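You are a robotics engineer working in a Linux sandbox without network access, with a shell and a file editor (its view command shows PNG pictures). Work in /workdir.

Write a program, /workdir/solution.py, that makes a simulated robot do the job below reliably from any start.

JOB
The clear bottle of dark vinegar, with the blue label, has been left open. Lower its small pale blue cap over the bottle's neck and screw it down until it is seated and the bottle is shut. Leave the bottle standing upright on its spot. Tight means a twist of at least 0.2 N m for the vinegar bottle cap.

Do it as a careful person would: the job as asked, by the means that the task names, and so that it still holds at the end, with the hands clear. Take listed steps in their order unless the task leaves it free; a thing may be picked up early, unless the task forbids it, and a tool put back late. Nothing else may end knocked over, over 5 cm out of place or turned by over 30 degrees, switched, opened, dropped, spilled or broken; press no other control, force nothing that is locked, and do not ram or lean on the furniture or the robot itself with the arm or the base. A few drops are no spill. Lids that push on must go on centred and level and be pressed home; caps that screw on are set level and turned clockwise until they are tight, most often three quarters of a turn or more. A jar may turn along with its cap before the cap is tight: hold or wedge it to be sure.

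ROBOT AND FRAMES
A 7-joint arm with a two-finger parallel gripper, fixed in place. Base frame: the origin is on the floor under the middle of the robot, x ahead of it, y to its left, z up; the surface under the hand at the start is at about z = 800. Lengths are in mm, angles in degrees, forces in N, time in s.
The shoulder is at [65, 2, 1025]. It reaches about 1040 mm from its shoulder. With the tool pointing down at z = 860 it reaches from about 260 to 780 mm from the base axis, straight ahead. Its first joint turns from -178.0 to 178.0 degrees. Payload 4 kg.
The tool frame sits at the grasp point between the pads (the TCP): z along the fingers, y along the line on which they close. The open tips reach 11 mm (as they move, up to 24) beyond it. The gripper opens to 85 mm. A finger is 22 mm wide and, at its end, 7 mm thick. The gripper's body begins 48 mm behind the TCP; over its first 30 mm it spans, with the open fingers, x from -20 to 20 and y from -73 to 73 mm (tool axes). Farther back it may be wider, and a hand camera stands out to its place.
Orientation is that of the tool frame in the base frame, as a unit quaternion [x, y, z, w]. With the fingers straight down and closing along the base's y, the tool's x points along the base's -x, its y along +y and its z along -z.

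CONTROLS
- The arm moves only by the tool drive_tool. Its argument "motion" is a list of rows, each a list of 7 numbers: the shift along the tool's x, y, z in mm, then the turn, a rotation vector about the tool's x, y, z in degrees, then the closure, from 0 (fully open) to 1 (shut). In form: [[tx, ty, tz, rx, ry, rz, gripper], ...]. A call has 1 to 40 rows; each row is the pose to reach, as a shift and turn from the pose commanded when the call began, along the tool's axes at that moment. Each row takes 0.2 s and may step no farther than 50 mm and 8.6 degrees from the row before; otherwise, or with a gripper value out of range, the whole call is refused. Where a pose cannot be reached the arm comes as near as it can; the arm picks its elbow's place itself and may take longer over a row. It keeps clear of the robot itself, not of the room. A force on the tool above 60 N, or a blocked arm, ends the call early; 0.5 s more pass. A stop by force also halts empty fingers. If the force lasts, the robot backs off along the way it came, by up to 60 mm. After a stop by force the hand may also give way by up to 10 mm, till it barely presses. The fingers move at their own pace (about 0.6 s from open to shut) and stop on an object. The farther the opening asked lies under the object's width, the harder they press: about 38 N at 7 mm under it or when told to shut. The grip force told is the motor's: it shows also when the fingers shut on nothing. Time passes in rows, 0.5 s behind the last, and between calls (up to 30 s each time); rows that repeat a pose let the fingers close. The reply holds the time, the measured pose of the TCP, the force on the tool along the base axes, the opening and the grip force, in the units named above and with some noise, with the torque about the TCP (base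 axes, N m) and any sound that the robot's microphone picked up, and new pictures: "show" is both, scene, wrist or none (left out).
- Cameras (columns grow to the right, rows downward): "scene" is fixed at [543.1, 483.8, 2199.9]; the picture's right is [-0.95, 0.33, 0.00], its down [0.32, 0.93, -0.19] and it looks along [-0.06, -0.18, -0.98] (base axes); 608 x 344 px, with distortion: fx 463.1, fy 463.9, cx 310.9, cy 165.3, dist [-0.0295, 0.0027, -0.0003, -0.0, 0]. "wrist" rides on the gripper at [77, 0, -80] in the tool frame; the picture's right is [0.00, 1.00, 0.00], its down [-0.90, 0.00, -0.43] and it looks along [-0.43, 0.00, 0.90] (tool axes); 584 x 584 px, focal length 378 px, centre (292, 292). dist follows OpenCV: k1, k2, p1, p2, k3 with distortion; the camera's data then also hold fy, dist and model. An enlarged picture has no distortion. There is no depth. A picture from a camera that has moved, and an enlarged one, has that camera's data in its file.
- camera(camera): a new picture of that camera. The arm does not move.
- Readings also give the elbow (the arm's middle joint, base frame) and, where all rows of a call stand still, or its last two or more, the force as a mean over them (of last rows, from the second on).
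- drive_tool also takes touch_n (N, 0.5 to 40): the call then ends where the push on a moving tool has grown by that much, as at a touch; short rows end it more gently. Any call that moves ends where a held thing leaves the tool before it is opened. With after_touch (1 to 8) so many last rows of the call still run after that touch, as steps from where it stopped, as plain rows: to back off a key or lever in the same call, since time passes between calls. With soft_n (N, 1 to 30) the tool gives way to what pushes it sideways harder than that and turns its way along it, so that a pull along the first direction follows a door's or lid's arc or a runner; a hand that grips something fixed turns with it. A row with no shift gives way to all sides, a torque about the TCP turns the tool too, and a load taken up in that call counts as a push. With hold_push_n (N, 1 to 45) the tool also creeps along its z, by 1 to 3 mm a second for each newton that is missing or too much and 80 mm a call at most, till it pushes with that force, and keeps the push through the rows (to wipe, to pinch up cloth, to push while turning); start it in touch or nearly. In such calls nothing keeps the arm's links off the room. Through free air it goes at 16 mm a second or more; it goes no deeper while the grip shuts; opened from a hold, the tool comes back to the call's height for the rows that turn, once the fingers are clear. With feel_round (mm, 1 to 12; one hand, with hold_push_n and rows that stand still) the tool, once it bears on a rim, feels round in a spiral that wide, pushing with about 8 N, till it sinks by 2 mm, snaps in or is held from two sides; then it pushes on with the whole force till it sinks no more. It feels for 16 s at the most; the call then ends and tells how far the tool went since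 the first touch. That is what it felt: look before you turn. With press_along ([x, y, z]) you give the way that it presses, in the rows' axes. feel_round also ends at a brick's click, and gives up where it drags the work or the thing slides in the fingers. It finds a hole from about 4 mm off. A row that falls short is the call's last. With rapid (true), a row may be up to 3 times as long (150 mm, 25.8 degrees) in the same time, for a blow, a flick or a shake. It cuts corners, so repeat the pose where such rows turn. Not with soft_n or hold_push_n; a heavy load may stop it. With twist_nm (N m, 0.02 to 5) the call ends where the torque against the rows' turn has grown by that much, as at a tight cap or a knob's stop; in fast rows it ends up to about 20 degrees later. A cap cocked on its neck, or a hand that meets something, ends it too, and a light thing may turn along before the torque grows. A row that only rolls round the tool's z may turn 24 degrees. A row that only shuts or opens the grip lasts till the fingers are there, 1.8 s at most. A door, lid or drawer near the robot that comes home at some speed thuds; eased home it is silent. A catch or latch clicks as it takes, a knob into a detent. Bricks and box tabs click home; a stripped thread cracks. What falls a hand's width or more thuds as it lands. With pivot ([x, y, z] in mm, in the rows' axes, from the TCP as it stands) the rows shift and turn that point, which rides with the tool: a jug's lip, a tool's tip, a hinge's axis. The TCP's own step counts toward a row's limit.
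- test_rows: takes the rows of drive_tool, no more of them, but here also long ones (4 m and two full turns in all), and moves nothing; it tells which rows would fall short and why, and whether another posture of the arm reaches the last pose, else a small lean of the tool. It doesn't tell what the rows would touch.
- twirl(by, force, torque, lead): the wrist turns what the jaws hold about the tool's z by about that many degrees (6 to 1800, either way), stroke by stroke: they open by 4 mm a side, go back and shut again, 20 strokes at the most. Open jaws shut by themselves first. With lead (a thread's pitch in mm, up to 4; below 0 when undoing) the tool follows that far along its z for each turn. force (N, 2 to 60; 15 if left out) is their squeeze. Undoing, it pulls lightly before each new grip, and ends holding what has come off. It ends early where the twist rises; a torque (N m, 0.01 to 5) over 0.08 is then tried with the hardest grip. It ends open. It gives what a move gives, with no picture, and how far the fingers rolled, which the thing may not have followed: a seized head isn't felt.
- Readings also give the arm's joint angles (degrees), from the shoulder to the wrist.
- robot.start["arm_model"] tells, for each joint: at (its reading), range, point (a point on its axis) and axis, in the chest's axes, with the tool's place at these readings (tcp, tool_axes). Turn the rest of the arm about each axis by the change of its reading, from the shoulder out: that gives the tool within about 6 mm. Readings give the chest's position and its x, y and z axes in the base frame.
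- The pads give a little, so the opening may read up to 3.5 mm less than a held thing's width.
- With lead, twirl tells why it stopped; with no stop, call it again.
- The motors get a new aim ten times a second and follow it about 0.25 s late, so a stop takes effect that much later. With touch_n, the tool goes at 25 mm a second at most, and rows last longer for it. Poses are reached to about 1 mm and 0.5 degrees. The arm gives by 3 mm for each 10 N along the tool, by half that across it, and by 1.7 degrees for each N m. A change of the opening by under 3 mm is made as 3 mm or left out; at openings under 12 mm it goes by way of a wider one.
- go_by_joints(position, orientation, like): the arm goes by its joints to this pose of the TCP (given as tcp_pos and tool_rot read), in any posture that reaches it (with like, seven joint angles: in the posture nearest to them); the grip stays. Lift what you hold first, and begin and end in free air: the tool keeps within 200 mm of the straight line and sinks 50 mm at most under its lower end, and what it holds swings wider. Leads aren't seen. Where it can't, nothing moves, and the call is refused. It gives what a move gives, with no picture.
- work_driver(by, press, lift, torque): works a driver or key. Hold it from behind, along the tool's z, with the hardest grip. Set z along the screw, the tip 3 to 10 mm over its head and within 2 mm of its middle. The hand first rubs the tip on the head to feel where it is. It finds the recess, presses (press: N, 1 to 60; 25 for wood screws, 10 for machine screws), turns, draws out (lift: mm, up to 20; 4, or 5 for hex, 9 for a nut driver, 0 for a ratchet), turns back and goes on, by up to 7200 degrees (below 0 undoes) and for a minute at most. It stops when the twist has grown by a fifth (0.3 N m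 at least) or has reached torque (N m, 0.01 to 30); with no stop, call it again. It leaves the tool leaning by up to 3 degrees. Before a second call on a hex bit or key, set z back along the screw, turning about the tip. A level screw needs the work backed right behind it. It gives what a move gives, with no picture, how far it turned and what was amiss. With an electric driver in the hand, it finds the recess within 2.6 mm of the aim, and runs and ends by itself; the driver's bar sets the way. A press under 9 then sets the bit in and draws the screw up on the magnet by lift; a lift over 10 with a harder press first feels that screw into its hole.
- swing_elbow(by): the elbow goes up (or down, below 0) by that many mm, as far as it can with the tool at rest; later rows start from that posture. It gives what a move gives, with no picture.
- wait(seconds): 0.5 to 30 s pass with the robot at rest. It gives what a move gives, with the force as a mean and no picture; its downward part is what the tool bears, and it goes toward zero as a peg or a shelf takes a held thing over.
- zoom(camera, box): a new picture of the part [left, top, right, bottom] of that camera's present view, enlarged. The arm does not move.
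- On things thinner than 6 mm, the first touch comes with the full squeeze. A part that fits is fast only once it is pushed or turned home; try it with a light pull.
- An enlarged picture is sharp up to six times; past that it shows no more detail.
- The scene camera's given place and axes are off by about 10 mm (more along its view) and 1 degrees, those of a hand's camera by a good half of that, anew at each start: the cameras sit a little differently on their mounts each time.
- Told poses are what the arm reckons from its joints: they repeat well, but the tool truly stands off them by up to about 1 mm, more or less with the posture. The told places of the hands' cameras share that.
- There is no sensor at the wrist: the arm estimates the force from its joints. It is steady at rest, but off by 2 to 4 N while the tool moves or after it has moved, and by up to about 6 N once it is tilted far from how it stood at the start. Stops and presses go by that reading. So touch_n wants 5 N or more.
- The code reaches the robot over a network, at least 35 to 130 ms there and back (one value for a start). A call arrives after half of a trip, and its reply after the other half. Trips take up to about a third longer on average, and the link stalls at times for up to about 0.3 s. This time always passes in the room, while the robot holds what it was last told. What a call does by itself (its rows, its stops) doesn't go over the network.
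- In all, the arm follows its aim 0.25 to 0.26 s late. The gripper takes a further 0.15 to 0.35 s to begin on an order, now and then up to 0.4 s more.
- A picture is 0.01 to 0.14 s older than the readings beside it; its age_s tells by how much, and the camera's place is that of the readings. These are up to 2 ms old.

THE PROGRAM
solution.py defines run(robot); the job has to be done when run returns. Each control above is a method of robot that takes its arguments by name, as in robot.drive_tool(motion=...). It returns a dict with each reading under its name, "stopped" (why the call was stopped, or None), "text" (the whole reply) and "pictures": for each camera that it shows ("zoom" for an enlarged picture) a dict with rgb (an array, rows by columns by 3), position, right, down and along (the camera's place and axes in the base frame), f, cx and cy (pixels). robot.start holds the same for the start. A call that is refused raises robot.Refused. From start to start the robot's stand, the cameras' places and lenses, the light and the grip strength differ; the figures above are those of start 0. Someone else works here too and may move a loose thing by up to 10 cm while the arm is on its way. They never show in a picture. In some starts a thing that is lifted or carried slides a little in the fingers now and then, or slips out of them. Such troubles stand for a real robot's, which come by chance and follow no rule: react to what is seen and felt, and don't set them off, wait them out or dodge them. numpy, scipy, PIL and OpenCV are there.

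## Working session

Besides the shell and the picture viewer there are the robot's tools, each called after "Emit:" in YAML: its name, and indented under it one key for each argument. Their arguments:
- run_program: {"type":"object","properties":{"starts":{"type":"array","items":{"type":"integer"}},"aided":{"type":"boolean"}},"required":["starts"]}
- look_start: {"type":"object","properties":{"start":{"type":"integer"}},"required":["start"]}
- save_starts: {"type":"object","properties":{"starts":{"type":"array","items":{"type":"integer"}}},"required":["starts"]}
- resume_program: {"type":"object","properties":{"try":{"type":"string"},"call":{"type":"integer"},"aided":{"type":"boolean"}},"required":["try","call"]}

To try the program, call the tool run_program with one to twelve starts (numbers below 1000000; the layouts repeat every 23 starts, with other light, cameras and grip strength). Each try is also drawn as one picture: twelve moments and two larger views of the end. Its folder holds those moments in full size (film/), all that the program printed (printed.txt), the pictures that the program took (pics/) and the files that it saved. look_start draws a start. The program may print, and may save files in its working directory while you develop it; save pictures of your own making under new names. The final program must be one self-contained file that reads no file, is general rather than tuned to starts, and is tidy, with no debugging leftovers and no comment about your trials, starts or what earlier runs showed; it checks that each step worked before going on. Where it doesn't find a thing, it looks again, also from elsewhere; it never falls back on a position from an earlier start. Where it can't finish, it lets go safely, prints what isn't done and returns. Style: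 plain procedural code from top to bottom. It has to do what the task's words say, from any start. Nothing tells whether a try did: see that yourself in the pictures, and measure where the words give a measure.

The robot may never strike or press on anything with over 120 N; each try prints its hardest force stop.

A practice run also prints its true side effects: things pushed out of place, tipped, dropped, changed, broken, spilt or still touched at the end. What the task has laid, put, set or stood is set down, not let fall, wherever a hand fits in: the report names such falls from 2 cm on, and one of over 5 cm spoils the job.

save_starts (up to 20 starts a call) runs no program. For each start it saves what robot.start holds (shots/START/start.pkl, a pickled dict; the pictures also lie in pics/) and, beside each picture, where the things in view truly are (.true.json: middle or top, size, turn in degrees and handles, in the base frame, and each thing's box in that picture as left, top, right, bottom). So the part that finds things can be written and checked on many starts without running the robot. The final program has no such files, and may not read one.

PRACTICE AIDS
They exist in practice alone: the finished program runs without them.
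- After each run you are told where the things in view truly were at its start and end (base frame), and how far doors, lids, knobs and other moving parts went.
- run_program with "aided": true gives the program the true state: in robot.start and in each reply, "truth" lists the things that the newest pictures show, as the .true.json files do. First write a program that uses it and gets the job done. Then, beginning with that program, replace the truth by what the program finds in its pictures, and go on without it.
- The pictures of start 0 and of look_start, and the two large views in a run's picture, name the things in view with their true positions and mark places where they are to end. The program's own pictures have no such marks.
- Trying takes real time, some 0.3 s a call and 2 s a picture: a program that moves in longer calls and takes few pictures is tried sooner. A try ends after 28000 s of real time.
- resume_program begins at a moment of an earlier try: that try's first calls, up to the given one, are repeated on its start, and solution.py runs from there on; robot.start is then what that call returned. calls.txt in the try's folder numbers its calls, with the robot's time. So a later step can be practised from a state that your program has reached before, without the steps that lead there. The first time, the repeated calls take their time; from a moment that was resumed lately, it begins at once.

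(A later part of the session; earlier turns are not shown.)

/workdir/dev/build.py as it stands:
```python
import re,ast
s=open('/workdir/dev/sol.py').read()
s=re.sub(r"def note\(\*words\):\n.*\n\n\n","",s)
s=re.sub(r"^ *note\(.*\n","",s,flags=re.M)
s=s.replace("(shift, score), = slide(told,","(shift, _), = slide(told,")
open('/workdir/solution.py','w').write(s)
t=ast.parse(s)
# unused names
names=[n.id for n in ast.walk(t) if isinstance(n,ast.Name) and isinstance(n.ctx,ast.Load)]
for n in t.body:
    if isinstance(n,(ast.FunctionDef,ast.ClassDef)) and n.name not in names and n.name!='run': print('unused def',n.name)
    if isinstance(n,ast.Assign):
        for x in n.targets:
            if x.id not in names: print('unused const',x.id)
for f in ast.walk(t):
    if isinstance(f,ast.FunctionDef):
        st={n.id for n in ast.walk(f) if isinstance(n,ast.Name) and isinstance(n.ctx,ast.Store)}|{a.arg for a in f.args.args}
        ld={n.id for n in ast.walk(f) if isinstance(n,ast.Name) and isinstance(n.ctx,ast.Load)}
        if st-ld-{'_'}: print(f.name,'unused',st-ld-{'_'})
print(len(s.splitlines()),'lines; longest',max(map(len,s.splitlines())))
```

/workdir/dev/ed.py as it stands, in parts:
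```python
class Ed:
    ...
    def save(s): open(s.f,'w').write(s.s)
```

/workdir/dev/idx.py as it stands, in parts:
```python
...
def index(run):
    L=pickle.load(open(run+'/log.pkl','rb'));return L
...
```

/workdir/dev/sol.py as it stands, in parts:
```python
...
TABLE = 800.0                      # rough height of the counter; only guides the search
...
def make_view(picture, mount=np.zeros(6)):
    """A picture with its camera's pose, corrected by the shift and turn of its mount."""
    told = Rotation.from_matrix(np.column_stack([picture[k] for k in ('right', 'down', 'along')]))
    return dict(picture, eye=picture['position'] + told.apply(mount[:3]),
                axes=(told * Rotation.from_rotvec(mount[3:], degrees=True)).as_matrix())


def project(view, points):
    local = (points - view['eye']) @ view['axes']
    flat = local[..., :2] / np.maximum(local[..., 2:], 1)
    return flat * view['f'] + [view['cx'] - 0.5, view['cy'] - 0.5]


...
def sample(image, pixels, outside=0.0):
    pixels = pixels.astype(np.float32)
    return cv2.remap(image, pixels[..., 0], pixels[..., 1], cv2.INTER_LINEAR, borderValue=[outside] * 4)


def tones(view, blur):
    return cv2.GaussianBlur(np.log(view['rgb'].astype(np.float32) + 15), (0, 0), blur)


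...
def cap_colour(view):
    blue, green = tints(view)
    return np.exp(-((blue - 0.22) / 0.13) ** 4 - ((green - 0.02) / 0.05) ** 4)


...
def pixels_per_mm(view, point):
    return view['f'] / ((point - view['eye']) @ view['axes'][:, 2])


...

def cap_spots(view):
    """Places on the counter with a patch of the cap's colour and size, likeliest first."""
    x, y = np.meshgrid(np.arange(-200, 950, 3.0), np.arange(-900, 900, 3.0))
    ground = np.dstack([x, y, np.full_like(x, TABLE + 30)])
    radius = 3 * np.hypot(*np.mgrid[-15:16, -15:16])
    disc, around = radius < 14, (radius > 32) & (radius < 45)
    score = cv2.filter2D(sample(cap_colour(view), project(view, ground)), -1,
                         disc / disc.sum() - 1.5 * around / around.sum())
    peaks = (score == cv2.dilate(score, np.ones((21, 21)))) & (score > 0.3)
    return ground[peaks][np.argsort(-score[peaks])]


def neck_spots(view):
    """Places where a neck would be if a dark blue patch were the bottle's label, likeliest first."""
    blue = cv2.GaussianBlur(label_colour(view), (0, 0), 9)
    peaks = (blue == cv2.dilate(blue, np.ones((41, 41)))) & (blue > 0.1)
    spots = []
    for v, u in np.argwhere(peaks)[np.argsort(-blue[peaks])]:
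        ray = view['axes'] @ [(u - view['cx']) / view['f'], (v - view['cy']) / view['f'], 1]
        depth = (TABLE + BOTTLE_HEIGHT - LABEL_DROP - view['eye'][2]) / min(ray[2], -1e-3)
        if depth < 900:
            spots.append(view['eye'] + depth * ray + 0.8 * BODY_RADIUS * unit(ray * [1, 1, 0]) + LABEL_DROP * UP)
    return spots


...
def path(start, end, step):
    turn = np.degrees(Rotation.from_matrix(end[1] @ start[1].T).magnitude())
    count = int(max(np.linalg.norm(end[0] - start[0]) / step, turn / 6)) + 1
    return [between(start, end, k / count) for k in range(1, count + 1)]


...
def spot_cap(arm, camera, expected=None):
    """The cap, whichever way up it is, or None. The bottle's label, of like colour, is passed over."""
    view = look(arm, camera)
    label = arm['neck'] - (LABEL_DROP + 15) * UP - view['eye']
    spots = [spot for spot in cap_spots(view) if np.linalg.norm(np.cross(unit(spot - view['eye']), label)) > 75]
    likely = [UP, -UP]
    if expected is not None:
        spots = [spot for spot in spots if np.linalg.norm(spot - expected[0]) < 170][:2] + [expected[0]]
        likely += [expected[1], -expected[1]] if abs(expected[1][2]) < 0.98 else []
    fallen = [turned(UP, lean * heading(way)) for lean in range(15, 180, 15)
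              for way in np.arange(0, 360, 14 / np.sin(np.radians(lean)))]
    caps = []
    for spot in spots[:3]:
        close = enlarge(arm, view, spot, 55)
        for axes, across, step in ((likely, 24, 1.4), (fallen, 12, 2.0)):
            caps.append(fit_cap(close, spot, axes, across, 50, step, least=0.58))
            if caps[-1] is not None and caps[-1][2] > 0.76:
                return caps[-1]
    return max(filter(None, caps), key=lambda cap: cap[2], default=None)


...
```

Emit:
run_program:
  starts: [80,81,82,83,84,85,86,87,88,89,90,91]

```text
start 80: the program ran to its end; ended at 259 s after 157 calls; force stops 0; side effects: none; picture: runs/037_start80/film.png
truly, at the start (base frame, mm): vinegar bottle middle [593.0, 584.0, 899.0], turned -31.0 degrees; glass wok lid middle [224.0, 338.0, 839.0], turned -45.0 degrees; bamboo chopping board middle [394.0, 247.0, 809.0], turned -45.0 degrees; vinegar bottle cap middle [417.0, 177.0, 831.0], turned -45.0 degrees; small rice bowl middle [478.0, 410.0, 828.0], turned -65.0 degrees; piece of raw pork middle [480.0, 413.0, 824.0]
truly, at the end (base frame, mm): vinegar bottle middle [593.0, 583.0, 899.0], turned -31.0 degrees; vinegar bottle cap middle [593.0, 583.0, 990.0], turned 31.0 degrees; salt jar lid middle [523.0, 624.0, 896.0], turned to -0.0 degrees (shut 0.0, open 85.0); large soup bowl middle [624.0, 449.0, 855.0], turned 105.0 degrees; oil jug lid middle [461.0, 682.0, 962.0], turned to -0.0 degrees (shut 0.0, open 85.0); white china plate middle [626.0, 451.0, 823.0], turned -41.0 degrees; piece of raw pork middle [480.0, 413.0, 824.0]; small rice bowl middle [478.0, 410.0, 828.0], turned -65.0 degrees; white china plate middle [628.0, 452.0, 817.0], turned 55.0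 degrees; steel plate middle [629.0, 454.0, 812.0], turned -45.0 degrees; glass salt jar middle [512.0, 624.0, 845.0], turned -179.0 degrees; glass oil jug middle [451.0, 678.0, 877.0], turned -160.0 degrees; leek middle [512.0, 281.0, 829.0], turned -45.0 degrees; sugar jar lid middle [396.0, 757.0, 896.0], turned to -0.0 degrees (shut 0.0, open 85.0); bamboo chopping board middle [394.0, 247.0, 809.0], turned -45.0 degrees; dish soap pump middle [336.0, 807.0, 1042.0], slid to -0.0 (shut 0.0, open 16.0)
truly, parts that move: kitchen scale tare button slides from 0 (shut) to 2 (open) mm: -0 at the start, -0 to -0 on the way, -0 at the end; salt jar lid turns from 0 (shut) to 85 (open) degrees: -0 at the start, -0 to -0 on the way, -0 at the end; oil jug lid turns from 0 (shut) to 85 (open) degrees: -0 at the start, -0 to -0 on the way, -0 at the end; sugar jar lid turns from 0 (shut) to 85 (open) degrees: -0 at the start, -0 to -0 on the way, -0 at the end; dish soap pump slides from 0 (shut) to 16 (open) mm: -0 at the start, -0 to -0 on the way, -0 at the end
Done: the cap is seated and tightened, and the bottle stands upright on its spot.

start 81: the program ran to its end; ended at 248 s after 146 calls; force stops 0; side effects: none; picture: runs/037_start81/film.png
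truly, at the start (base frame, mm): vinegar bottle middle [558.0, 619.0, 899.0], turned -31.0 degrees; glass wok lid middle [189.0, 374.0, 839.0], turned -45.0 degrees; pink dish rag middle [150.0, 802.0, 1063.0], its own corners [[137.0, 847.0, 990.0], [131.0, 791.0, 990.0], [149.0, 751.0, 1003.0], [169.0, 830.0, 989.0]], 21% lying open; bamboo chopping board middle [359.0, 282.0, 809.0], turned -45.0 degrees
truly, at the end (base frame, mm): vinegar bottle middle [555.0, 617.0, 899.0], turned -35.0 degrees; vinegar bottle cap middle [555.0, 617.0, 990.0], turned 23.0 degrees; large soup bowl middle [589.0, 484.0, 855.0], turned 105.0 degrees; salt jar lid middle [488.0, 659.0, 896.0], turned to -0.0 degrees (shut 0.0, open 85.0); oil jug lid middle [426.0, 717.0, 962.0], turned to -0.0 degrees (shut 0.0, open 85.0); white china plate middle [591.0, 486.0, 823.0], turned -41.0 degrees; piece of raw pork middle [444.0, 448.0, 824.0]; small rice bowl middle [443.0, 445.0, 828.0], turned -65.0 degrees; white china plate middle [593.0, 488.0, 817.0], turned 55.0 degrees; steel plate middle [594.0, 489.0, 812.0], turned -45.0 degrees; glass salt jar middle [477.0, 659.0, 845.0], turned -179.0 degrees; glass oil jug middle [416.0, 713.0, 877.0], turned -160.0 degrees; leek middle [477.0, 316.0, 829.0], turned -45.0 degrees; sugar jar lid middle [361.0, 793.0, 896.0], turned to -0.0 degrees (shut 0.0, open 85.0); bamboo chopping board middle [359.0, 282.0, 809.0], turned -45.0 degrees; dish soap pump middle [301.0, 842.0, 1042.0], slid to -0.0 (shut 0.0, open 16.0)
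truly, parts that move: kitchen scale tare button slides from 0 (shut) to 2 (open) mm: -0 at the start, -0 to -0 on the way, -0 at the end; salt jar lid turns from 0 (shut) to 85 (open) degrees: -0 at the start, -0 to -0 on the way, -0 at the end; oil jug lid turns from 0 (shut) to 85 (open) degrees: -0 at the start, -0 to -0 on the way, -0 at the end; sugar jar lid turns from 0 (shut) to 85 (open) degrees: -0 at the start, -0 to -0 on the way, -0 at the end; dish soap pump slides from 0 (shut) to 16 (open) mm: -0 at the start, -0 to -0 on the way, -0 at the end
Done: the cap is seated and tightened, and the bottle stands upright on its spot.

start 82: the program ran to its end; ended at 291 s after 177 calls; force stops 0; side effects: none; picture: runs/037_start82/film.png
truly, at the start (base frame, mm): vinegar bottle middle [593.0, 584.0, 899.0], turned -31.0 degrees; glass wok lid middle [224.0, 338.0, 839.0], turned -45.0 degrees; bamboo chopping board middle [394.0, 247.0, 809.0], turned -45.0 degrees; vinegar bottle cap middle [417.0, 177.0, 831.0], turned -45.0 degrees; small rice bowl middle [478.0, 410.0, 828.0], turned -65.0 degrees; piece of raw pork middle [480.0, 413.0, 824.0]; oil jug lid middle [461.0, 682.0, 962.0], turned to -0.0 degrees (shut 0.0, open 85.0); leek middle [512.0, 281.0, 829.0], turned -45.0 degrees
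truly, at the end (base frame, mm): vinegar bottle middle [596.0, 584.0, 899.0], turned -35.0 degrees; vinegar bottle cap middle [596.0, 584.0, 990.0], turned 25.0 degrees; salt jar lid middle [524.0, 624.0, 896.0], turned to -0.0 degrees (shut 0.0, open 85.0); large soup bowl middle [624.0, 449.0, 855.0], turned 105.0 degrees; oil jug lid middle [461.0, 682.0, 962.0], turned to -0.0 degrees (shut 0.0, open 85.0); white china plate middle [626.0, 451.0, 823.0], turned -41.0 degrees; piece of raw pork middle [480.0, 413.0, 824.0]; small rice bowl middle [478.0, 410.0, 828.0], turned -65.0 degrees; steel plate middle [629.0, 454.0, 812.0], turned -45.0 degrees; glass salt jar middle [512.0, 624.0, 845.0], turned -179.0 degrees; glass oil jug middle [451.0, 678.0, 877.0], turned -160.0 degrees; leek middle [512.0, 281.0, 829.0], turned -45.0 degrees; sugar jar lid middle [396.0, 757.0, 896.0], turned to -0.0 degrees (shut 0.0, open 85.0); bamboo chopping board middle [394.0, 247.0, 809.0], turned -45.0 degrees; dish soap pump middle [336.0, 807.0, 1042.0], slid to -0.0 (shut 0.0, open 16.0); glass sugar jar middle [384.0, 755.0, 845.0], turned -167.0 degrees
truly, parts that move: oil jug lid turns from 0 (shut) to 85 (open) degrees: -0 at the start, -0 to -0 on the way, -0 at the end; salt jar lid turns from 0 (shut) to 85 (open) degrees: -0 at the start, -0 to -0 on the way, -0 at the end; sugar jar lid turns from 0 (shut) to 85 (open) degrees: -0 at the start, -0 to -0 on the way, -0 at the end; dish soap pump slides from 0 (shut) to 16 (open) mm: -0 at the start, -0 to -0 on the way, -0 at the end
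Done: the cap is seated and tightened, and the bottle stands upright on its spot.

start 83: the program ran to its end; ended at 237 s after 147 calls; force stops 0; side effects: none; picture: runs/037_start83/film.png
truly, at the start (base frame, mm): vinegar bottle middle [557.0, 619.0, 899.0], turned -31.0 degrees; glass wok lid middle [189.0, 374.0, 839.0], turned -45.0 degrees; bamboo chopping board middle [359.0, 282.0, 809.0], turned -45.0 degrees; pink dish rag middle [149.0, 802.0, 1063.0], its own corners [[137.0, 847.0, 990.0], [130.0, 791.0, 990.0], [149.0, 751.0, 1003.0], [169.0, 830.0, 989.0]], 21% lying open; vinegar bottle cap middle [382.0, 212.0, 831.0], turned -45.0 degrees
truly, at the end (base frame, mm): vinegar bottle middle [556.0, 618.0, 899.0], turned -41.0 degrees; vinegar bottle cap middle [556.0, 618.0, 990.0], turned 21.0 degrees; large soup bowl middle [589.0, 485.0, 855.0], turned 105.0 degrees; salt jar lid middle [488.0, 660.0, 896.0], turned to -0.0 degrees (shut 0.0, open 85.0); oil jug lid middle [426.0, 717.0, 962.0], turned to -0.0 degrees (shut 0.0, open 85.0); white china plate middle [590.0, 487.0, 823.0], turned -41.0 degrees; piece of raw pork middle [444.0, 448.0, 824.0]; small rice bowl middle [442.0, 445.0, 828.0], turned -65.0 degrees; white china plate middle [593.0, 488.0, 817.0], turned 55.0 degrees; steel plate middle [594.0, 489.0, 812.0], turned -45.0 degrees; glass salt jar middle [476.0, 659.0, 845.0], turned -179.0 degrees; glass oil jug middle [415.0, 714.0, 877.0], turned -160.0 degrees; leek middle [477.0, 316.0, 829.0], turned -45.0 degrees; sugar jar lid middle [360.0, 793.0, 896.0], turned to -0.0 degrees (shut 0.0, open 85.0); bamboo chopping board middle [359.0, 282.0, 809.0], turned -45.0 degrees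; dish soap pump middle [301.0, 842.0, 1042.0], slid to -0.0 (shut 0.0, open 16.0)
truly, parts that move: kitchen scale tare button slides from 0 (shut) to 2 (open) mm: -0 at the start, -0 to -0 on the way, -0 at the end; salt jar lid turns from 0 (shut) to 85 (open) degrees: -0 at the start, -0 to -0 on the way, -0 at the end; oil jug lid turns from 0 (shut) to 85 (open) degrees: -0 at the start, -0 to -0 on the way, -0 at the end; sugar jar lid turns from 0 (shut) to 85 (open) degrees: -0 at the start, -0 to -0 on the way, -0 at the end; dish soap pump slides from 0 (shut) to 16 (open) mm: -0 at the start, -0 to -0 on the way, -0 at the end
Done: the cap is seated and tightened, and the bottle stands upright on its spot.

start 84: the program ran to its end; ended at 263 s after 156 calls; force stops 0; side effects: none; picture: runs/037_start84/film.png
truly, at the start (base frame, mm): vinegar bottle middle [593.0, 584.0, 899.0], turned -31.0 degrees; vinegar bottle cap middle [417.0, 177.0, 831.0], turned -45.0 degrees; scrap of leek skin middle [295.0, 116.0, 801.0], turned -40.0 degrees; bamboo chopping board middle [395.0, 247.0, 809.0], turned -45.0 degrees; leek middle [513.0, 281.0, 829.0], turned -45.0 degrees; glass wok lid middle [225.0, 338.0, 839.0], turned -45.0 degrees
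truly, at the end (base frame, mm): vinegar bottle middle [597.0, 584.0, 899.0], turned -41.0 degrees; vinegar bottle cap middle [597.0, 584.0, 990.0], turned 21.0 degrees; salt jar lid middle [524.0, 624.0, 896.0], turned to -0.0 degrees (shut 0.0, open 85.0); large soup bowl middle [624.0, 449.0, 855.0], turned 105.0 degrees; oil jug lid middle [461.0, 682.0, 962.0], turned to -0.0 degrees (shut 0.0, open 85.0); white china plate middle [626.0, 451.0, 823.0], turned -41.0 degrees; piece of raw pork middle [480.0, 412.0, 824.0]; small rice bowl middle [478.0, 409.0, 828.0], turned -65.0 degrees; white china plate middle [628.0, 452.0, 817.0], turned 55.0 degrees; steel plate middle [630.0, 454.0, 812.0], turned -45.0 degrees; glass salt jar middle [512.0, 624.0, 845.0], turned -179.0 degrees; glass oil jug middle [451.0, 678.0, 877.0], turned -160.0 degrees; leek middle [513.0, 281.0, 829.0], turned -45.0 degrees; sugar jar lid middle [396.0, 757.0, 896.0], turned to -0.0 degrees (shut 0.0, open 85.0); bamboo chopping board middle [395.0, 247.0, 809.0], turned -45.0 degrees; dish soap pump middle [337.0, 807.0, 1042.0], slid to -0.0 (shut 0.0, open 16.0)
truly, parts that move: salt jar lid turns from 0 (shut) to 85 (open) degrees: -0 at the start, -0 to -0 on the way, -0 at the end; oil jug lid turns from 0 (shut) to 85 (open) degrees: -0 at the start, -0 to -0 on the way, -0 at the end; sugar jar lid turns from 0 (shut) to 85 (open) degrees: -0 at the start, -0 to -0 on the way, -0 at the end; dish soap pump slides from 0 (shut) to 16 (open) mm: -0 at the start, -0 to -0 on the way, -0 at the end
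Done: the cap is seated and tightened, and the bottle stands upright on its spot.

start 85: the program ran to its end; ended at 279 s after 168 calls; force stops 0; side effects: none; picture: runs/037_start85/film.png
truly, at the start (base frame, mm): vinegar bottle middle [557.0, 619.0, 899.0], turned -31.0 degrees; vinegar bottle cap middle [382.0, 212.0, 831.0], turned -45.0 degrees; scrap of leek skin middle [259.0, 151.0, 801.0], turned -40.0 degrees; bamboo chopping board middle [359.0, 282.0, 809.0], turned -45.0 degrees; leek middle [477.0, 316.0, 829.0], turned -45.0 degrees; glass wok lid middle [189.0, 374.0, 839.0], turned -45.0 degrees; small rice bowl middle [442.0, 445.0, 828.0], turned -65.0 degrees; piece of raw pork middle [444.0, 448.0, 824.0]
truly, at the end (base frame, mm): vinegar bottle middle [559.0, 620.0, 899.0], turned -37.0 degrees; vinegar bottle cap middle [559.0, 620.0, 990.0], turned 22.0 degrees; large soup bowl middle [589.0, 485.0, 855.0], turned 105.0 degrees; salt jar lid middle [488.0, 660.0, 896.0], turned to -0.0 degrees (shut 0.0, open 85.0); oil jug lid middle [426.0, 717.0, 962.0], turned to -0.0 degrees (shut 0.0, open 85.0); white china plate middle [590.0, 487.0, 823.0], turned -41.0 degrees; piece of raw pork middle [444.0, 448.0, 824.0]; small rice bowl middle [442.0, 445.0, 828.0], turned -65.0 degrees; steel plate middle [594.0, 489.0, 812.0], turned -45.0 degrees; glass salt jar middle [476.0, 659.0, 845.0], turned -179.0 degrees; glass oil jug middle [415.0, 714.0, 877.0], turned -160.0 degrees; leek middle [477.0, 316.0, 829.0], turned -45.0 degrees; sugar jar lid middle [360.0, 793.0, 896.0], turned to -0.0 degrees (shut 0.0, open 85.0); bamboo chopping board middle [359.0, 282.0, 809.0], turned -45.0 degrees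; dish soap pump middle [301.0, 842.0, 1042.0], slid to -0.0 (shut 0.0, open 16.0); glass sugar jar middle [349.0, 790.0, 845.0], turned -167.0 degrees
truly, parts that move: kitchen scale tare button slides from 0 (shut) to 2 (open) mm: -0 at the start, -0 to -0 on the way, -0 at the end; salt jar lid turns from 0 (shut) to 85 (open) degrees: -0 at the start, -0 to -0 on the way, -0 at the end; oil jug lid turns from 0 (shut) to 85 (open) degrees: -0 at the start, -0 to -0 on the way, -0 at the end; sugar jar lid turns from 0 (shut) to 85 (open) degrees: -0 at the start, -0 to -0 on the way, -0 at the end; dish soap pump slides from 0 (shut) to 16 (open) mm: -0 at the start, -0 to -0 on the way, -0 at the end
Done: the cap is seated and tightened, and the bottle stands upright on its spot.

start 86: the program ran to its end; ended at 266 s after 151 calls; force stops 0; side effects: none; picture: runs/037_start86/film.png
truly, at the start (base frame, mm): vinegar bottle middle [593.0, 584.0, 899.0], turned -31.0 degrees; glass wok lid middle [224.0, 338.0, 839.0], turned -45.0 degrees; bamboo chopping board middle [394.0, 247.0, 809.0], turned -45.0 degrees; vinegar bottle cap middle [417.0, 177.0, 831.0], turned -45.0 degrees; small rice bowl middle [478.0, 410.0, 828.0], turned -65.0 degrees; piece of raw pork middle [480.0, 413.0, 824.0]
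truly, at the end (base frame, mm): vinegar bottle middle [591.0, 580.0, 899.0], turned -35.0 degrees; vinegar bottle cap middle [591.0, 580.0, 990.0], turned 27.0 degrees; salt jar lid middle [523.0, 624.0, 896.0], turned to -0.0 degrees (shut 0.0, open 85.0); large soup bowl middle [624.0, 449.0, 855.0], turned 105.0 degrees; oil jug lid middle [461.0, 682.0, 962.0], turned to -0.0 degrees (shut 0.0, open 85.0); piece of raw pork middle [480.0, 413.0, 824.0]; white china plate middle [626.0, 451.0, 823.0], turned -41.0 degrees; small rice bowl middle [478.0, 410.0, 828.0], turned -65.0 degrees; white china plate middle [628.0, 452.0, 817.0], turned 55.0 degrees; steel plate middle [629.0, 454.0, 812.0], turned -45.0 degrees; glass salt jar middle [512.0, 624.0, 845.0], turned -179.0 degrees; glass oil jug middle [451.0, 678.0, 877.0], turned -160.0 degrees; leek middle [512.0, 281.0, 829.0], turned -45.0 degrees; sugar jar lid middle [396.0, 757.0, 896.0], turned to -0.0 degrees (shut 0.0, open 85.0); bamboo chopping board middle [394.0, 247.0, 809.0], turned -45.0 degrees; dish soap pump middle [336.0, 807.0, 1042.0], slid to -0.0 (shut 0.0, open 16.0)
truly, parts that move: salt jar lid turns from 0 (shut) to 85 (open) degrees: -0 at the start, -0 to -0 on the way, -0 at the end; oil jug lid turns from 0 (shut) to 85 (open) degrees: -0 at the start, -0 to -0 on the way, -0 at the end; sugar jar lid turns from 0 (shut) to 85 (open) degrees: -0 at the start, -0 to -0 on the way, -0 at the end; dish soap pump slides from 0 (shut) to 16 (open) mm: -0 at the start, -0 to -0 on the way, -0 at the end
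Done: the cap is seated and tightened, and the bottle stands upright on its spot.

start 87: the program ran to its end; ended at 274 s after 157 calls; force stops 0; side effects: none; picture: runs/037_start87/film.png
truly, at the start (base frame, mm): vinegar bottle middle [557.0, 619.0, 899.0], turned -31.0 degrees; vinegar bottle cap middle [382.0, 212.0, 831.0], turned -45.0 degrees; scrap of leek skin middle [259.0, 151.0, 801.0], turned -40.0 degrees; bamboo chopping board middle [359.0, 282.0, 809.0], turned -45.0 degrees; leek middle [477.0, 316.0, 829.0], turned -45.0 degrees
truly, at the end (base frame, mm): vinegar bottle middle [558.0, 618.0, 899.0], turned -32.0 degrees; vinegar bottle cap middle [558.0, 618.0, 990.0], turned 27.0 degrees; salt jar lid middle [488.0, 660.0, 896.0], turned to -0.0 degrees (shut 0.0, open 85.0); large soup bowl middle [589.0, 485.0, 855.0], turned 105.0 degrees; oil jug lid middle [426.0, 717.0, 962.0], turned to -0.0 degrees (shut 0.0, open 85.0); white china plate middle [590.0, 487.0, 823.0], turned -41.0 degrees; piece of raw pork middle [444.0, 448.0, 824.0]; white china plate middle [593.0, 488.0, 817.0], turned 55.0 degrees; small rice bowl middle [442.0, 445.0, 828.0], turned -65.0 degrees; steel plate middle [594.0, 489.0, 812.0], turned -45.0 degrees; glass salt jar middle [476.0, 659.0, 845.0], turned -179.0 degrees; glass oil jug middle [415.0, 714.0, 877.0], turned -160.0 degrees; leek middle [477.0, 316.0, 829.0], turned -45.0 degrees; sugar jar lid middle [360.0, 793.0, 896.0], turned to -0.0 degrees (shut 0.0, open 85.0); bamboo chopping board middle [359.0, 282.0, 809.0], turned -45.0 degrees; dish soap pump middle [301.0, 842.0, 1042.0], slid to -0.0 (shut 0.0, open 16.0)
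truly, parts that move: kitchen scale tare button slides from 0 (shut) to 2 (open) mm: -0 at the start, -0 to -0 on the way, -0 at the end; salt jar lid turns from 0 (shut) to 85 (open) degrees: -0 at the start, -0 to -0 on the way, -0 at the end; oil jug lid turns from 0 (shut) to 85 (open) degrees: -0 at the start, -0 to -0 on the way, -0 at the end; sugar jar lid turns from 0 (shut) to 85 (open) degrees: -0 at the start, -0 to -0 on the way, -0 at the end; dish soap pump slides from 0 (shut) to 16 (open) mm: -0 at the start, -0 to -0 on the way, -0 at the end
Done: the cap is seated and tightened, and the bottle stands upright on its spot.

start 88: the program ran to its end; ended at 280 s after 159 calls; force stops 0; side effects: none; picture: runs/037_start88/film.png
truly, at the start (base frame, mm): vinegar bottle middle [593.0, 584.0, 899.0], turned -31.0 degrees; glass wok lid middle [225.0, 338.0, 839.0], turned -45.0 degrees; bamboo chopping board middle [395.0, 247.0, 809.0], turned -45.0 degrees; vinegar bottle cap middle [417.0, 177.0, 831.0], turned -45.0 degrees
truly, at the end (base frame, mm): vinegar bottle middle [596.0, 579.0, 899.0], turned -32.0 degrees; vinegar bottle cap middle [596.0, 579.0, 990.0], turned 30.0 degrees; salt jar lid middle [524.0, 624.0, 896.0], turned to -0.0 degrees (shut 0.0, open 85.0); large soup bowl middle [624.0, 449.0, 855.0], turned 105.0 degrees; oil jug lid middle [461.0, 682.0, 962.0], turned to -0.0 degrees (shut 0.0, open 85.0); white china plate middle [626.0, 451.0, 823.0], turned -41.0 degrees; piece of raw pork middle [480.0, 412.0, 824.0]; small rice bowl middle [478.0, 409.0, 828.0], turned -65.0 degrees; white china plate middle [628.0, 452.0, 817.0], turned 55.0 degrees; steel plate middle [630.0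, 454.0, 812.0], turned -45.0 degrees; glass salt jar middle [512.0, 624.0, 845.0], turned -179.0 degrees; glass oil jug middle [451.0, 678.0, 877.0], turned -160.0 degrees; leek middle [513.0, 281.0, 829.0], turned -45.0 degrees; sugar jar lid middle [396.0, 757.0, 896.0], turned to -0.0 degrees (shut 0.0, open 85.0); bamboo chopping board middle [395.0, 247.0, 809.0], turned -45.0 degrees; dish soap pump middle [337.0, 807.0, 1042.0], slid to -0.0 (shut 0.0, open 16.0)
truly, parts that move: salt jar lid turns from 0 (shut) to 85 (open) degrees: -0 at the start, -0 to -0 on the way, -0 at the end; oil jug lid turns from 0 (shut) to 85 (open) degrees: -0 at the start, -0 to -0 on the way, -0 at the end; sugar jar lid turns from 0 (shut) to 85 (open) degrees: -0 at the start, -0 to -0 on the way, -0 at the end; dish soap pump slides from 0 (shut) to 16 (open) mm: -0 at the start, -0 to -0 on the way, -0 at the end
Done: the cap is seated and tightened, and the bottle stands upright on its spot.

start 89: the program ran to its end; ended at 282 s after 161 calls; force stops 0; side effects: none; picture: runs/037_start89/film.png
truly, at the start (base frame, mm): vinegar bottle middle [557.0, 619.0, 899.0], turned -31.0 degrees; vinegar bottle cap middle [382.0, 212.0, 831.0], turned -45.0 degrees; scrap of leek skin middle [259.0, 151.0, 801.0], turned -40.0 degrees; bamboo chopping board middle [359.0, 282.0, 809.0], turned -45.0 degrees; leek middle [477.0, 316.0, 829.0], turned -45.0 degrees
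truly, at the end (base frame, mm): vinegar bottle middle [565.0, 619.0, 899.0], turned -47.0 degrees; vinegar bottle cap middle [565.0, 619.0, 990.0], turned 12.0 degrees; large soup bowl middle [589.0, 485.0, 855.0], turned 105.0 degrees; salt jar lid middle [488.0, 660.0, 896.0], turned to -0.0 degrees (shut 0.0, open 85.0); oil jug lid middle [426.0, 717.0, 962.0], turned to -0.0 degrees (shut 0.0, open 85.0); white china plate middle [590.0, 487.0, 823.0], turned -41.0 degrees; white china plate middle [593.0, 488.0, 817.0], turned 55.0 degrees; piece of raw pork middle [444.0, 448.0, 824.0]; small rice bowl middle [442.0, 445.0, 828.0], turned -65.0 degrees; steel plate middle [594.0, 489.0, 812.0], turned -45.0 degrees; glass salt jar middle [477.0, 659.0, 845.0], turned -179.0 degrees; glass oil jug middle [415.0, 714.0, 877.0], turned -160.0 degrees; leek middle [477.0, 316.0, 829.0], turned -45.0 degrees; sugar jar lid middle [360.0, 793.0, 896.0], turned to -0.0 degrees (shut 0.0, open 85.0); bamboo chopping board middle [359.0, 282.0, 809.0], turned -45.0 degrees; dip dish middle [771.0, 326.0, 815.0], turned -45.0 degrees
truly, parts that move: kitchen scale tare button slides from 0 (shut) to 2 (open) mm: -0 at the start, -0 to -0 on the way, -0 at the end; salt jar lid turns from 0 (shut) to 85 (open) degrees: -0 at the start, -0 to -0 on the way, -0 at the end; oil jug lid turns from 0 (shut) to 85 (open) degrees: -0 at the start, -0 to -0 on the way, -0 at the end; sugar jar lid turns from 0 (shut) to 85 (open) degrees: -0 at the start, -0 to -0 on the way, -0 at the end; dish soap pump slides from 0 (shut) to 16 (open) mm: -0 at the start, -0 to -0 on the way, -0 at the end
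Done: the cap is seated and tightened, and the bottle stands upright on its spot.

start 90: the program ran to its end; ended at 285 s after 159 calls; force stops 0; side effects: none; picture: runs/037_start90/film.png
truly, at the start (base frame, mm): vinegar bottle middle [593.0, 584.0, 899.0], turned -31.0 degrees; vinegar bottle cap middle [417.0, 177.0, 831.0], turned -45.0 degrees; bamboo chopping board middle [394.0, 247.0, 809.0], turned -45.0 degrees; leek middle [512.0, 281.0, 829.0], turned -45.0 degrees; scrap of leek skin middle [294.0, 116.0, 801.0], turned -40.0 degrees; glass wok lid middle [224.0, 338.0, 839.0], turned -45.0 degrees; small rice bowl middle [478.0, 410.0, 828.0], turned -65.0 degrees; piece of raw pork middle [480.0, 413.0, 824.0]; large soup bowl middle [624.0, 449.0, 855.0], turned 105.0 degrees
truly, at the end (base frame, mm): vinegar bottle middle [595.0, 583.0, 899.0], turned -32.0 degrees; vinegar bottle cap middle [595.0, 583.0, 990.0], turned 29.0 degrees; salt jar lid middle [524.0, 624.0, 896.0], turned to -0.0 degrees (shut 0.0, open 85.0); large soup bowl middle [624.0, 449.0, 855.0], turned 105.0 degrees; oil jug lid middle [461.0, 682.0, 962.0], turned to -0.0 degrees (shut 0.0, open 85.0); white china plate middle [626.0, 451.0, 823.0], turned -41.0 degrees; piece of raw pork middle [480.0, 413.0, 824.0]; small rice bowl middle [478.0, 410.0, 828.0], turned -65.0 degrees; white china plate middle [628.0, 452.0, 817.0], turned 55.0 degrees; steel plate middle [629.0, 454.0, 812.0], turned -45.0 degrees; glass salt jar middle [512.0, 624.0, 845.0], turned -179.0 degrees; glass oil jug middle [451.0, 678.0, 877.0], turned -160.0 degrees; leek middle [512.0, 281.0, 829.0], turned -45.0 degrees; sugar jar lid middle [396.0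, 757.0, 896.0], turned to -0.0 degrees (shut 0.0, open 85.0); bamboo chopping board middle [394.0, 247.0, 809.0], turned -45.0 degrees; dish soap pump middle [336.0, 807.0, 1042.0], slid to -0.0 (shut 0.0, open 16.0)
truly, parts that move: salt jar lid turns from 0 (shut) to 85 (open) degrees: -0 at the start, -0 to -0 on the way, -0 at the end; oil jug lid turns from 0 (shut) to 85 (open) degrees: -0 at the start, -0 to -0 on the way, -0 at the end; sugar jar lid turns from 0 (shut) to 85 (open) degrees: -0 at the start, -0 to -0 on the way, -0 at the end; dish soap pump slides from 0 (shut) to 16 (open) mm: -0 at the start, -0 to -0 on the way, -0 at the end
Fetching the cap anew: the cap is no longer where it was seen.
Done: the cap is seated and tightened, and the bottle stands upright on its spot.

start 91: the program ran to its end; ended at 269 s after 160 calls; force stops 0; side effects: none; picture: runs/037_start91/film.png
truly, at the start (base frame, mm): vinegar bottle middle [593.0, 584.0, 899.0], turned -31.0 degrees; glass wok lid middle [224.0, 338.0, 839.0], turned -45.0 degrees; pink dish rag middle [185.0, 767.0, 1063.0], its own corners [[172.0, 812.0, 990.0], [166.0, 756.0, 990.0], [184.0, 716.0, 1003.0], [204.0, 794.0, 989.0]], 21% lying open
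truly, at the end (base frame, mm): vinegar bottle middle [594.0, 584.0, 899.0], turned -33.0 degrees; vinegar bottle cap middle [594.0, 584.0, 990.0], turned 26.0 degrees; salt jar lid middle [524.0, 624.0, 896.0], turned to -0.0 degrees (shut 0.0, open 85.0); large soup bowl middle [624.0, 449.0, 855.0], turned 105.0 degrees; oil jug lid middle [461.0, 682.0, 962.0], turned to -0.0 degrees (shut 0.0, open 85.0); white china plate middle [626.0, 451.0, 823.0], turned -41.0 degrees; piece of raw pork middle [480.0, 413.0, 824.0]; small rice bowl middle [478.0, 410.0, 828.0], turned -65.0 degrees; white china plate middle [628.0, 452.0, 817.0], turned 55.0 degrees; steel plate middle [629.0, 454.0, 812.0], turned -45.0 degrees; glass salt jar middle [512.0, 624.0, 845.0], turned -179.0 degrees; glass oil jug middle [451.0, 678.0, 877.0], turned -160.0 degrees; leek middle [512.0, 281.0, 829.0], turned -45.0 degrees; sugar jar lid middle [396.0, 757.0, 896.0], turned to -0.0 degrees (shut 0.0, open 85.0); bamboo chopping board middle [394.0, 247.0, 809.0], turned -45.0 degrees; dish soap pump middle [336.0, 807.0, 1042.0], slid to -0.0 (shut 0.0, open 16.0)
truly, parts that move: salt jar lid turns from 0 (shut) to 85 (open) degrees: -0 at the start, -0 to -0 on the way, -0 at the end; oil jug lid turns from 0 (shut) to 85 (open) degrees: -0 at the start, -0 to -0 on the way, -0 at the end; sugar jar lid turns from 0 (shut) to 85 (open) degrees: -0 at the start, -0 to -0 on the way, -0 at the end; dish soap pump slides from 0 (shut) to 16 (open) mm: -0 at the start, -0 to -0 on the way, -0 at the end
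Done: the cap is seated and tightened, and the bottle stands upright on its spot.
```

```bash
cd /workdir; head -28 runs/037_start90/calls.txt | tr '\n' ';'; echo; ls runs/037_start90/pics/*.png | head -16; OMP_NUM_THREADS=1 python3 - <<'EOF'
from PIL import Image,ImageDraw
import glob
fs=sorted(glob.glob('/workdir/runs/037_start90/pics/*.png'))[:15]
W=Image.new('RGB',(5*280,3*280))
for i,f in enumerate(fs):
    im=Image.open(f).convert('RGB'); im.thumbnail((278,278)); ImageDraw.Draw(im).text((3,3),f.split('/')[-1],fill='yellow'); W.paste(im,(i%5*280,i//5*280))
W.save('/workdir/dev/v.png')
EOF
```

```text
1 14.1 s go_by_joints;2 15.3 s drive_tool;3 15.5 s camera;4 17.9 s zoom;5 18.3 s zoom;6 18.7 s camera;7 19.0 s zoom;8 23.4 s zoom;9 28.9 s drive_tool;10 32.3 s drive_tool;11 34.1 s drive_tool;12 34.2 s camera;13 34.8 s zoom;14 41.6 s drive_tool;15 43.3 s drive_tool;16 43.4 s camera;17 43.6 s zoom;18 49.0 s drive_tool;19 51.6 s drive_tool;20 53.0 s drive_tool;21 53.2 s camera;22 53.5 s zoom;23 61.3 s drive_tool;24 61.5 s camera;25 61.6 s zoom;26 65.3 s drive_tool;27 65.5 s camera;28 65.6 s zoom;
runs/037_start90/pics/000_scene.png
runs/037_start90/pics/000_wrist.png
runs/037_start90/pics/004_wrist.png
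runs/037_start90/pics/005_zoom.png
runs/037_start90/pics/006_zoom.png
runs/037_start90/pics/007_scene.png
runs/037_start90/pics/008_zoom.png
runs/037_start90/pics/009_zoom.png
runs/037_start90/pics/015_wrist.png
runs/037_start90/pics/016_zoom.png
runs/037_start90/pics/020_scene.png
runs/037_start90/pics/021_zoom.png
runs/037_start90/pics/026_wrist.png
runs/037_start90/pics/027_zoom.png
runs/037_start90/pics/030_wrist.png
runs/037_start90/pics/031_zoom.png
```

View /workdir/dev/v.png

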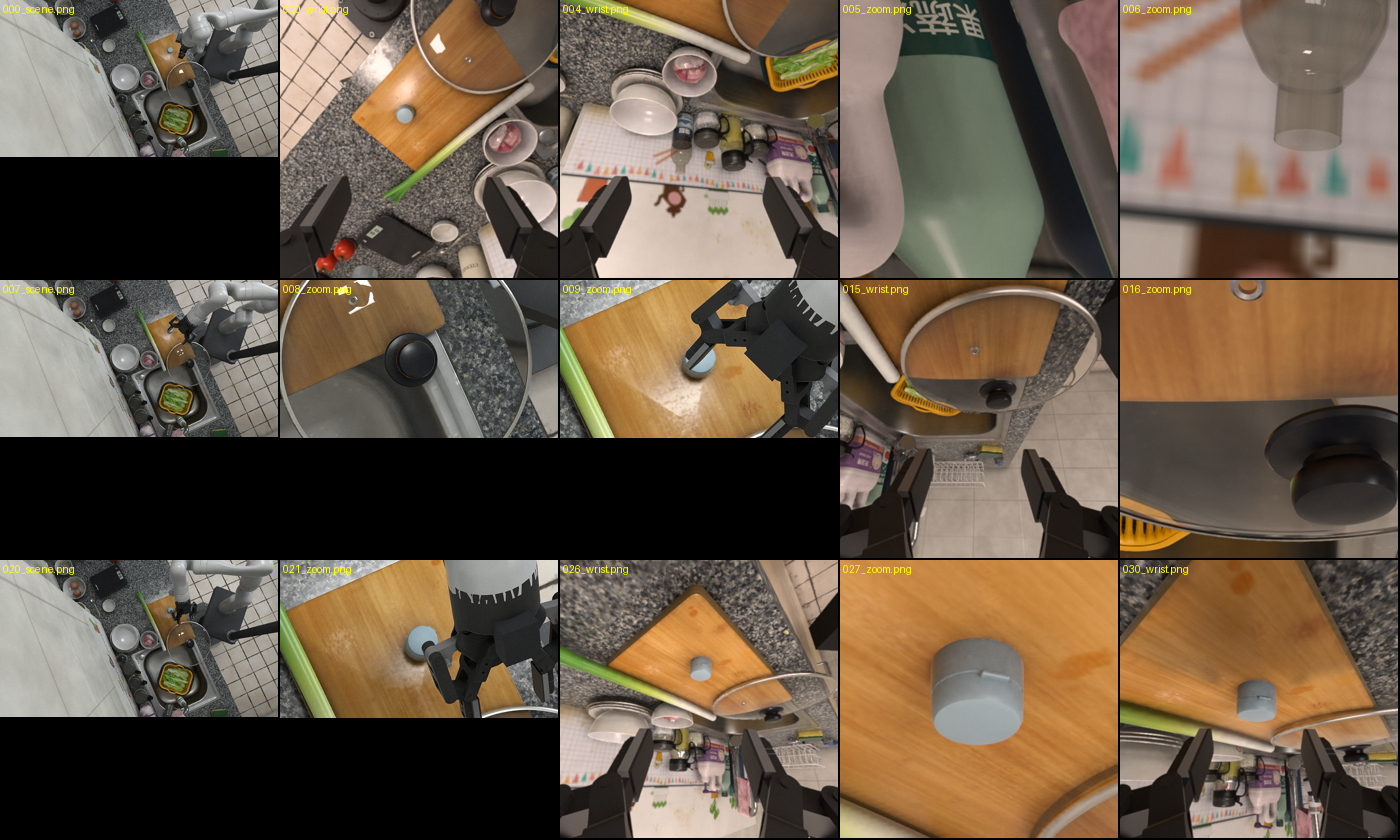

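```bash
cd /workdir; cat runs/037_start90/pics/007_scene.json | head -c 500; echo; cat > dev/t18.py <<'EOF'
import sys,glob,json,re,numpy as np,cv2
sys.path.insert(0,'/workdir/dev')
import sol
from sol import *
sol.note=lambda *a:None
def load(f):
    j=json.load(open(f[:-4]+'.json')); j={k:(np.array(v,float) if isinstance(v,list) else v) for k,v in j.items()}
    j['rgb']=cv2.imread(f)[:,:,::-1].copy(); return make_view(j)
def ratio(v,p):
    g=cv2.GaussianBlur(v['rgb'].mean(2).astype(np.float32),(0,0),max(1,6*pixels_per_mm(v,p)))
    return float(sample(g,project(v,p[None,None]))[0,0]/np.median(g))
CAPS=np.array([[382,212,831],[417,177,831],[452,142,831.]])
if __name__=='__main__':
    good=[];bad=[]
    for d in sorted(glob.glob('/workdir/runs/029*')+glob.glob('/workdir/runs/030*')+glob.glob('/workdir/runs/037*')+glob.glob('/workdir/runs/024*')):
        fs=sorted(glob.glob(d+'/pics/*.png'))
        fs=[f for f in fs[:12] if 'zoom' not in f]
        for f in fs[:5]:
            v=load(f)
            for k,s in enumerate(cap_spots(v)[:3]):
                near=np.linalg.norm(CAPS-s,axis=1).min()<50
                (good if near else bad).append((round(ratio(v,s),2),k,f.split('/')[3]+'/'+f.split('/')[-1],s[:2].astype(int).tolist()))
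    good.sort();bad.sort()
    print(len(good),good[:6],good[-1]);print(len(bad),np.percentile([b[0] for b in bad],[0,10,25,50,75,90,100]))
    print([b for b in bad if 'start90' in b[2]])
EOF
OMP_NUM_THREADS=1 python3 dev/t18.py
```

```text
{"position": [487.5, 523.1, 2200.0], "right": [-0.9332, -0.3593, 0.0], "down": [-0.3576, 0.9286, -0.0993], "along": [0.0357, -0.0927, -0.9951], "f": 463.1, "cx": 310.9, "cy": 165.3, "fy": 463.9, "dist": [-0.0295, 0.0027, -0.0003, -0.0, 0], "model": "radial", "age_s": 0.118}
172 [(0.82, 2, '037_start90/007_scene.png', [421, 174]), (0.88, 1, '037_start82/007_scene.png', [403, 165]), (1.0, 0, '024_start50/008_scene.png', [382, 168]), (1.04, 0, '024_start50/000_scene.png', [382, 168]), (1.05, 0, '024_start54/009_scene.png', [442, 165]), (1.13, 0, '037_start90/000_scene.png', [424, 174])] (1.88, 0, '037_start88/000_wrist.png', [412, 186])
313 [0.19 0.53 0.85 0.98 1.1  1.21 1.72]
[(0.19, 2, '037_start90/000_scene.png', [217, 330]), (0.2, 1, '037_start90/007_scene.png', [217, 333]), (0.49, 0, '037_start90/007_scene.png', [565, 573]), (0.49, 1, '037_start90/000_scene.png', [568, 573]), (0.79, 1, '037_start90/000_wrist.png', [601, 564]), (0.99, 0, '037_start90/004_wrist.png', [568, 561]), (1.18, 1, '037_start90/004_wrist.png', [592, 603])]
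```

```bash
cd /workdir; cp dev/sol.py dev/sol_v2.py; python3 - <<'EOF'
s=open('dev/sol.py').read()
old=s[s.index('def cap_spots(view):'):s.index('def neck_spots(view):')]
new='''def cap_spots(view):
    """Places on the counter with a pale patch of the cap's colour and size, likeliest first."""
    x, y = np.meshgrid(np.arange(-200, 950, 3.0), np.arange(-900, 900, 3.0))
    ground = np.dstack([x, y, np.full_like(x, TABLE + 30)])
    pixels = project(view, ground)
    radius = 3 * np.hypot(*np.mgrid[-15:16, -15:16])
    disc, around = radius < 14, (radius > 32) & (radius < 45)
    score = cv2.filter2D(sample(cap_colour(view), pixels), -1, disc / disc.sum() - 1.5 * around / around.sum())
    light = tones(view, 1).mean(2)
    pale = cv2.filter2D(sample(light - np.median(light), pixels), -1, disc / disc.sum()) > -0.7
    peaks = (score == cv2.dilate(score, np.ones((21, 21)))) & (score > 0.3) & pale
    return ground[peaks][np.argsort(-score[peaks])]


'''
open('dev/sol.py','w').write(s.replace(old,new))
EOF
cat > dev/t19.py <<'EOF'
from t18 import *
import sol_v2
from multiprocessing import Pool
def one(f):
    v=load(f);out=[]
    new=cap_spots(v)
    for s in sol_v2.cap_spots(v)[:3]:
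        if not len(new) or np.linalg.norm(new-s,axis=1).min()>1:
            u=project(v,s);w=int(max(12,40*pixels_per_mm(v,s)))
            out.append((ratio(v,s),f,s,cv2.resize(cv2.getRectSubPix(v['rgb'],(2*w,2*w),tuple(map(float,u))),(60,60))))
    return out
fs=[]
for p in ('024','025','026','027','028','029','030','036','037'):
    for d in sorted(glob.glob('/workdir/runs/'+p+'*')):
        g=[f for f in sorted(glob.glob(d+'/pics/*.png')) if 'zoom' not in f]
        fs+=[f for f in g if 'scene' in f][:8]+[f for f in g if 'wrist' in f][:(14 if p in('025','026','028','036') else 3)]
with Pool(4) as P: R=sum(P.map(one,fs),[])
R.sort(key=lambda r:-r[0]);print(len(fs),len(R),[round(r[0],2) for r in R[:10]])
W=np.zeros((60*8,60*20,3),np.uint8)
for i,r in enumerate(R[:160]): W[i//20*60:i//20*60+60,i%20*60:i%20*60+60]=r[3]
cv2.imwrite('/workdir/dev/v.png',W[:60*(min(len(R),160)//20+1),:,::-1])
EOF
cd dev; OMP_NUM_THREADS=1 python3 t19.py
```

```text
638 87 [0.5, 0.46, 0.46, 0.44, 0.43, 0.42, 0.42, 0.41, 0.41, 0.41]
```

View /workdir/dev/v.png

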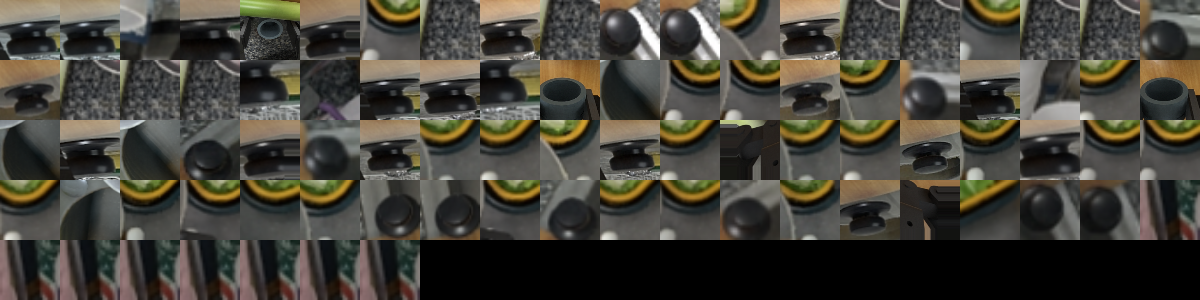

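```bash
cd /workdir; cp dev/sol_v2.py dev/sol.py; python3 - <<'EOF'
s=open('dev/sol.py').read()
s=s.replace('''def neck_spots(view):''','''def pale(view, point):
    """Whether the picture is not much darker round a point than it is on the whole."""
    light = tones(view, max(1, 6 * pixels_per_mm(view, point))).mean(2)
    return sample(light, project(view, point[None, None])).item() > np.median(light) - 0.7


def neck_spots(view):''')
old='''    if expected is not None:
        spots = [spot for spot in spots if np.linalg.norm(spot - expected[0]) < 170]'''
assert old in s
s=s.replace(old,'''    if expected is None:
        spots = [spot for spot in spots if pale(view, spot)]
    else:
        spots = [spot for spot in spots if np.linalg.norm(spot - expected[0]) < 170]''')
open('dev/sol.py','w').write(s)
s=open('dev/t19.py').read()
s=s.replace("    new=cap_spots(v)\n","").replace("if not len(new) or np.linalg.norm(new-s,axis=1).min()>1:","if not pale(v,s):")
s=s.replace("[:8]+[f for f in g if 'wrist' in f][:(14 if p in('025','026','028','036') else 3)]","[:20]")
open('dev/t19.py','w').write(s)
EOF
diff dev/sol_v2.py dev/sol.py; cd dev; OMP_NUM_THREADS=1 python3 t19.py
```

```text
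307a308,313
> def pale(view, point):
>     """Whether the picture is not much darker round a point than it is on the whole."""
>     light = tones(view, max(1, 6 * pixels_per_mm(view, point))).mean(2)
>     return sample(light, project(view, point[None, None])).item() > np.median(light) - 0.7
> 
> 
483c489,491
<     if expected is not None:
---
>     if expected is None:
>         spots = [spot for spot in spots if pale(view, spot)]
>     else:
253 72 [0.42, 0.42, 0.42, 0.42, 0.41, 0.41, 0.41, 0.41, 0.41, 0.4]
```

View /workdir/dev/v.png

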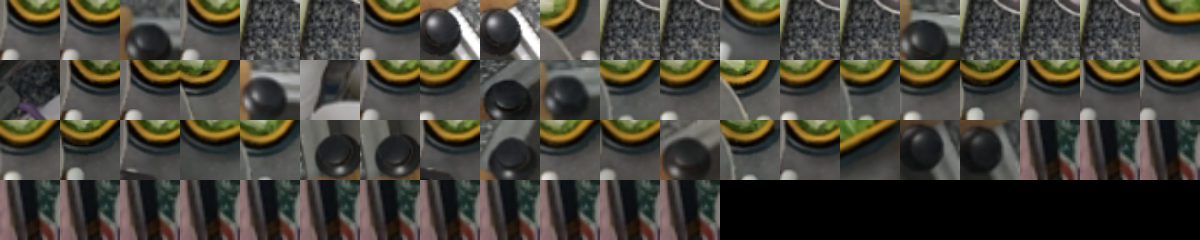

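```bash
cd /workdir; python3 dev/build.py; diff dev/final_030.py solution.py; OMP_NUM_THREADS=1 python3 -c "import solution; print('ok')"; cp solution.py dev/final_038.py
```

```text
853 lines; longest 119
305a306,311
> def pale(view, point):
>     """Whether the picture is not much darker round a point than it is on the whole."""
>     light = tones(view, max(1, 6 * pixels_per_mm(view, point))).mean(2)
>     return sample(light, project(view, point[None, None])).item() > np.median(light) - 0.7
> 
> 
480c486,488
<     if expected is not None:
---
>     if expected is None:
>         spots = [spot for spot in spots if pale(view, spot)]
>     else:
ok
```

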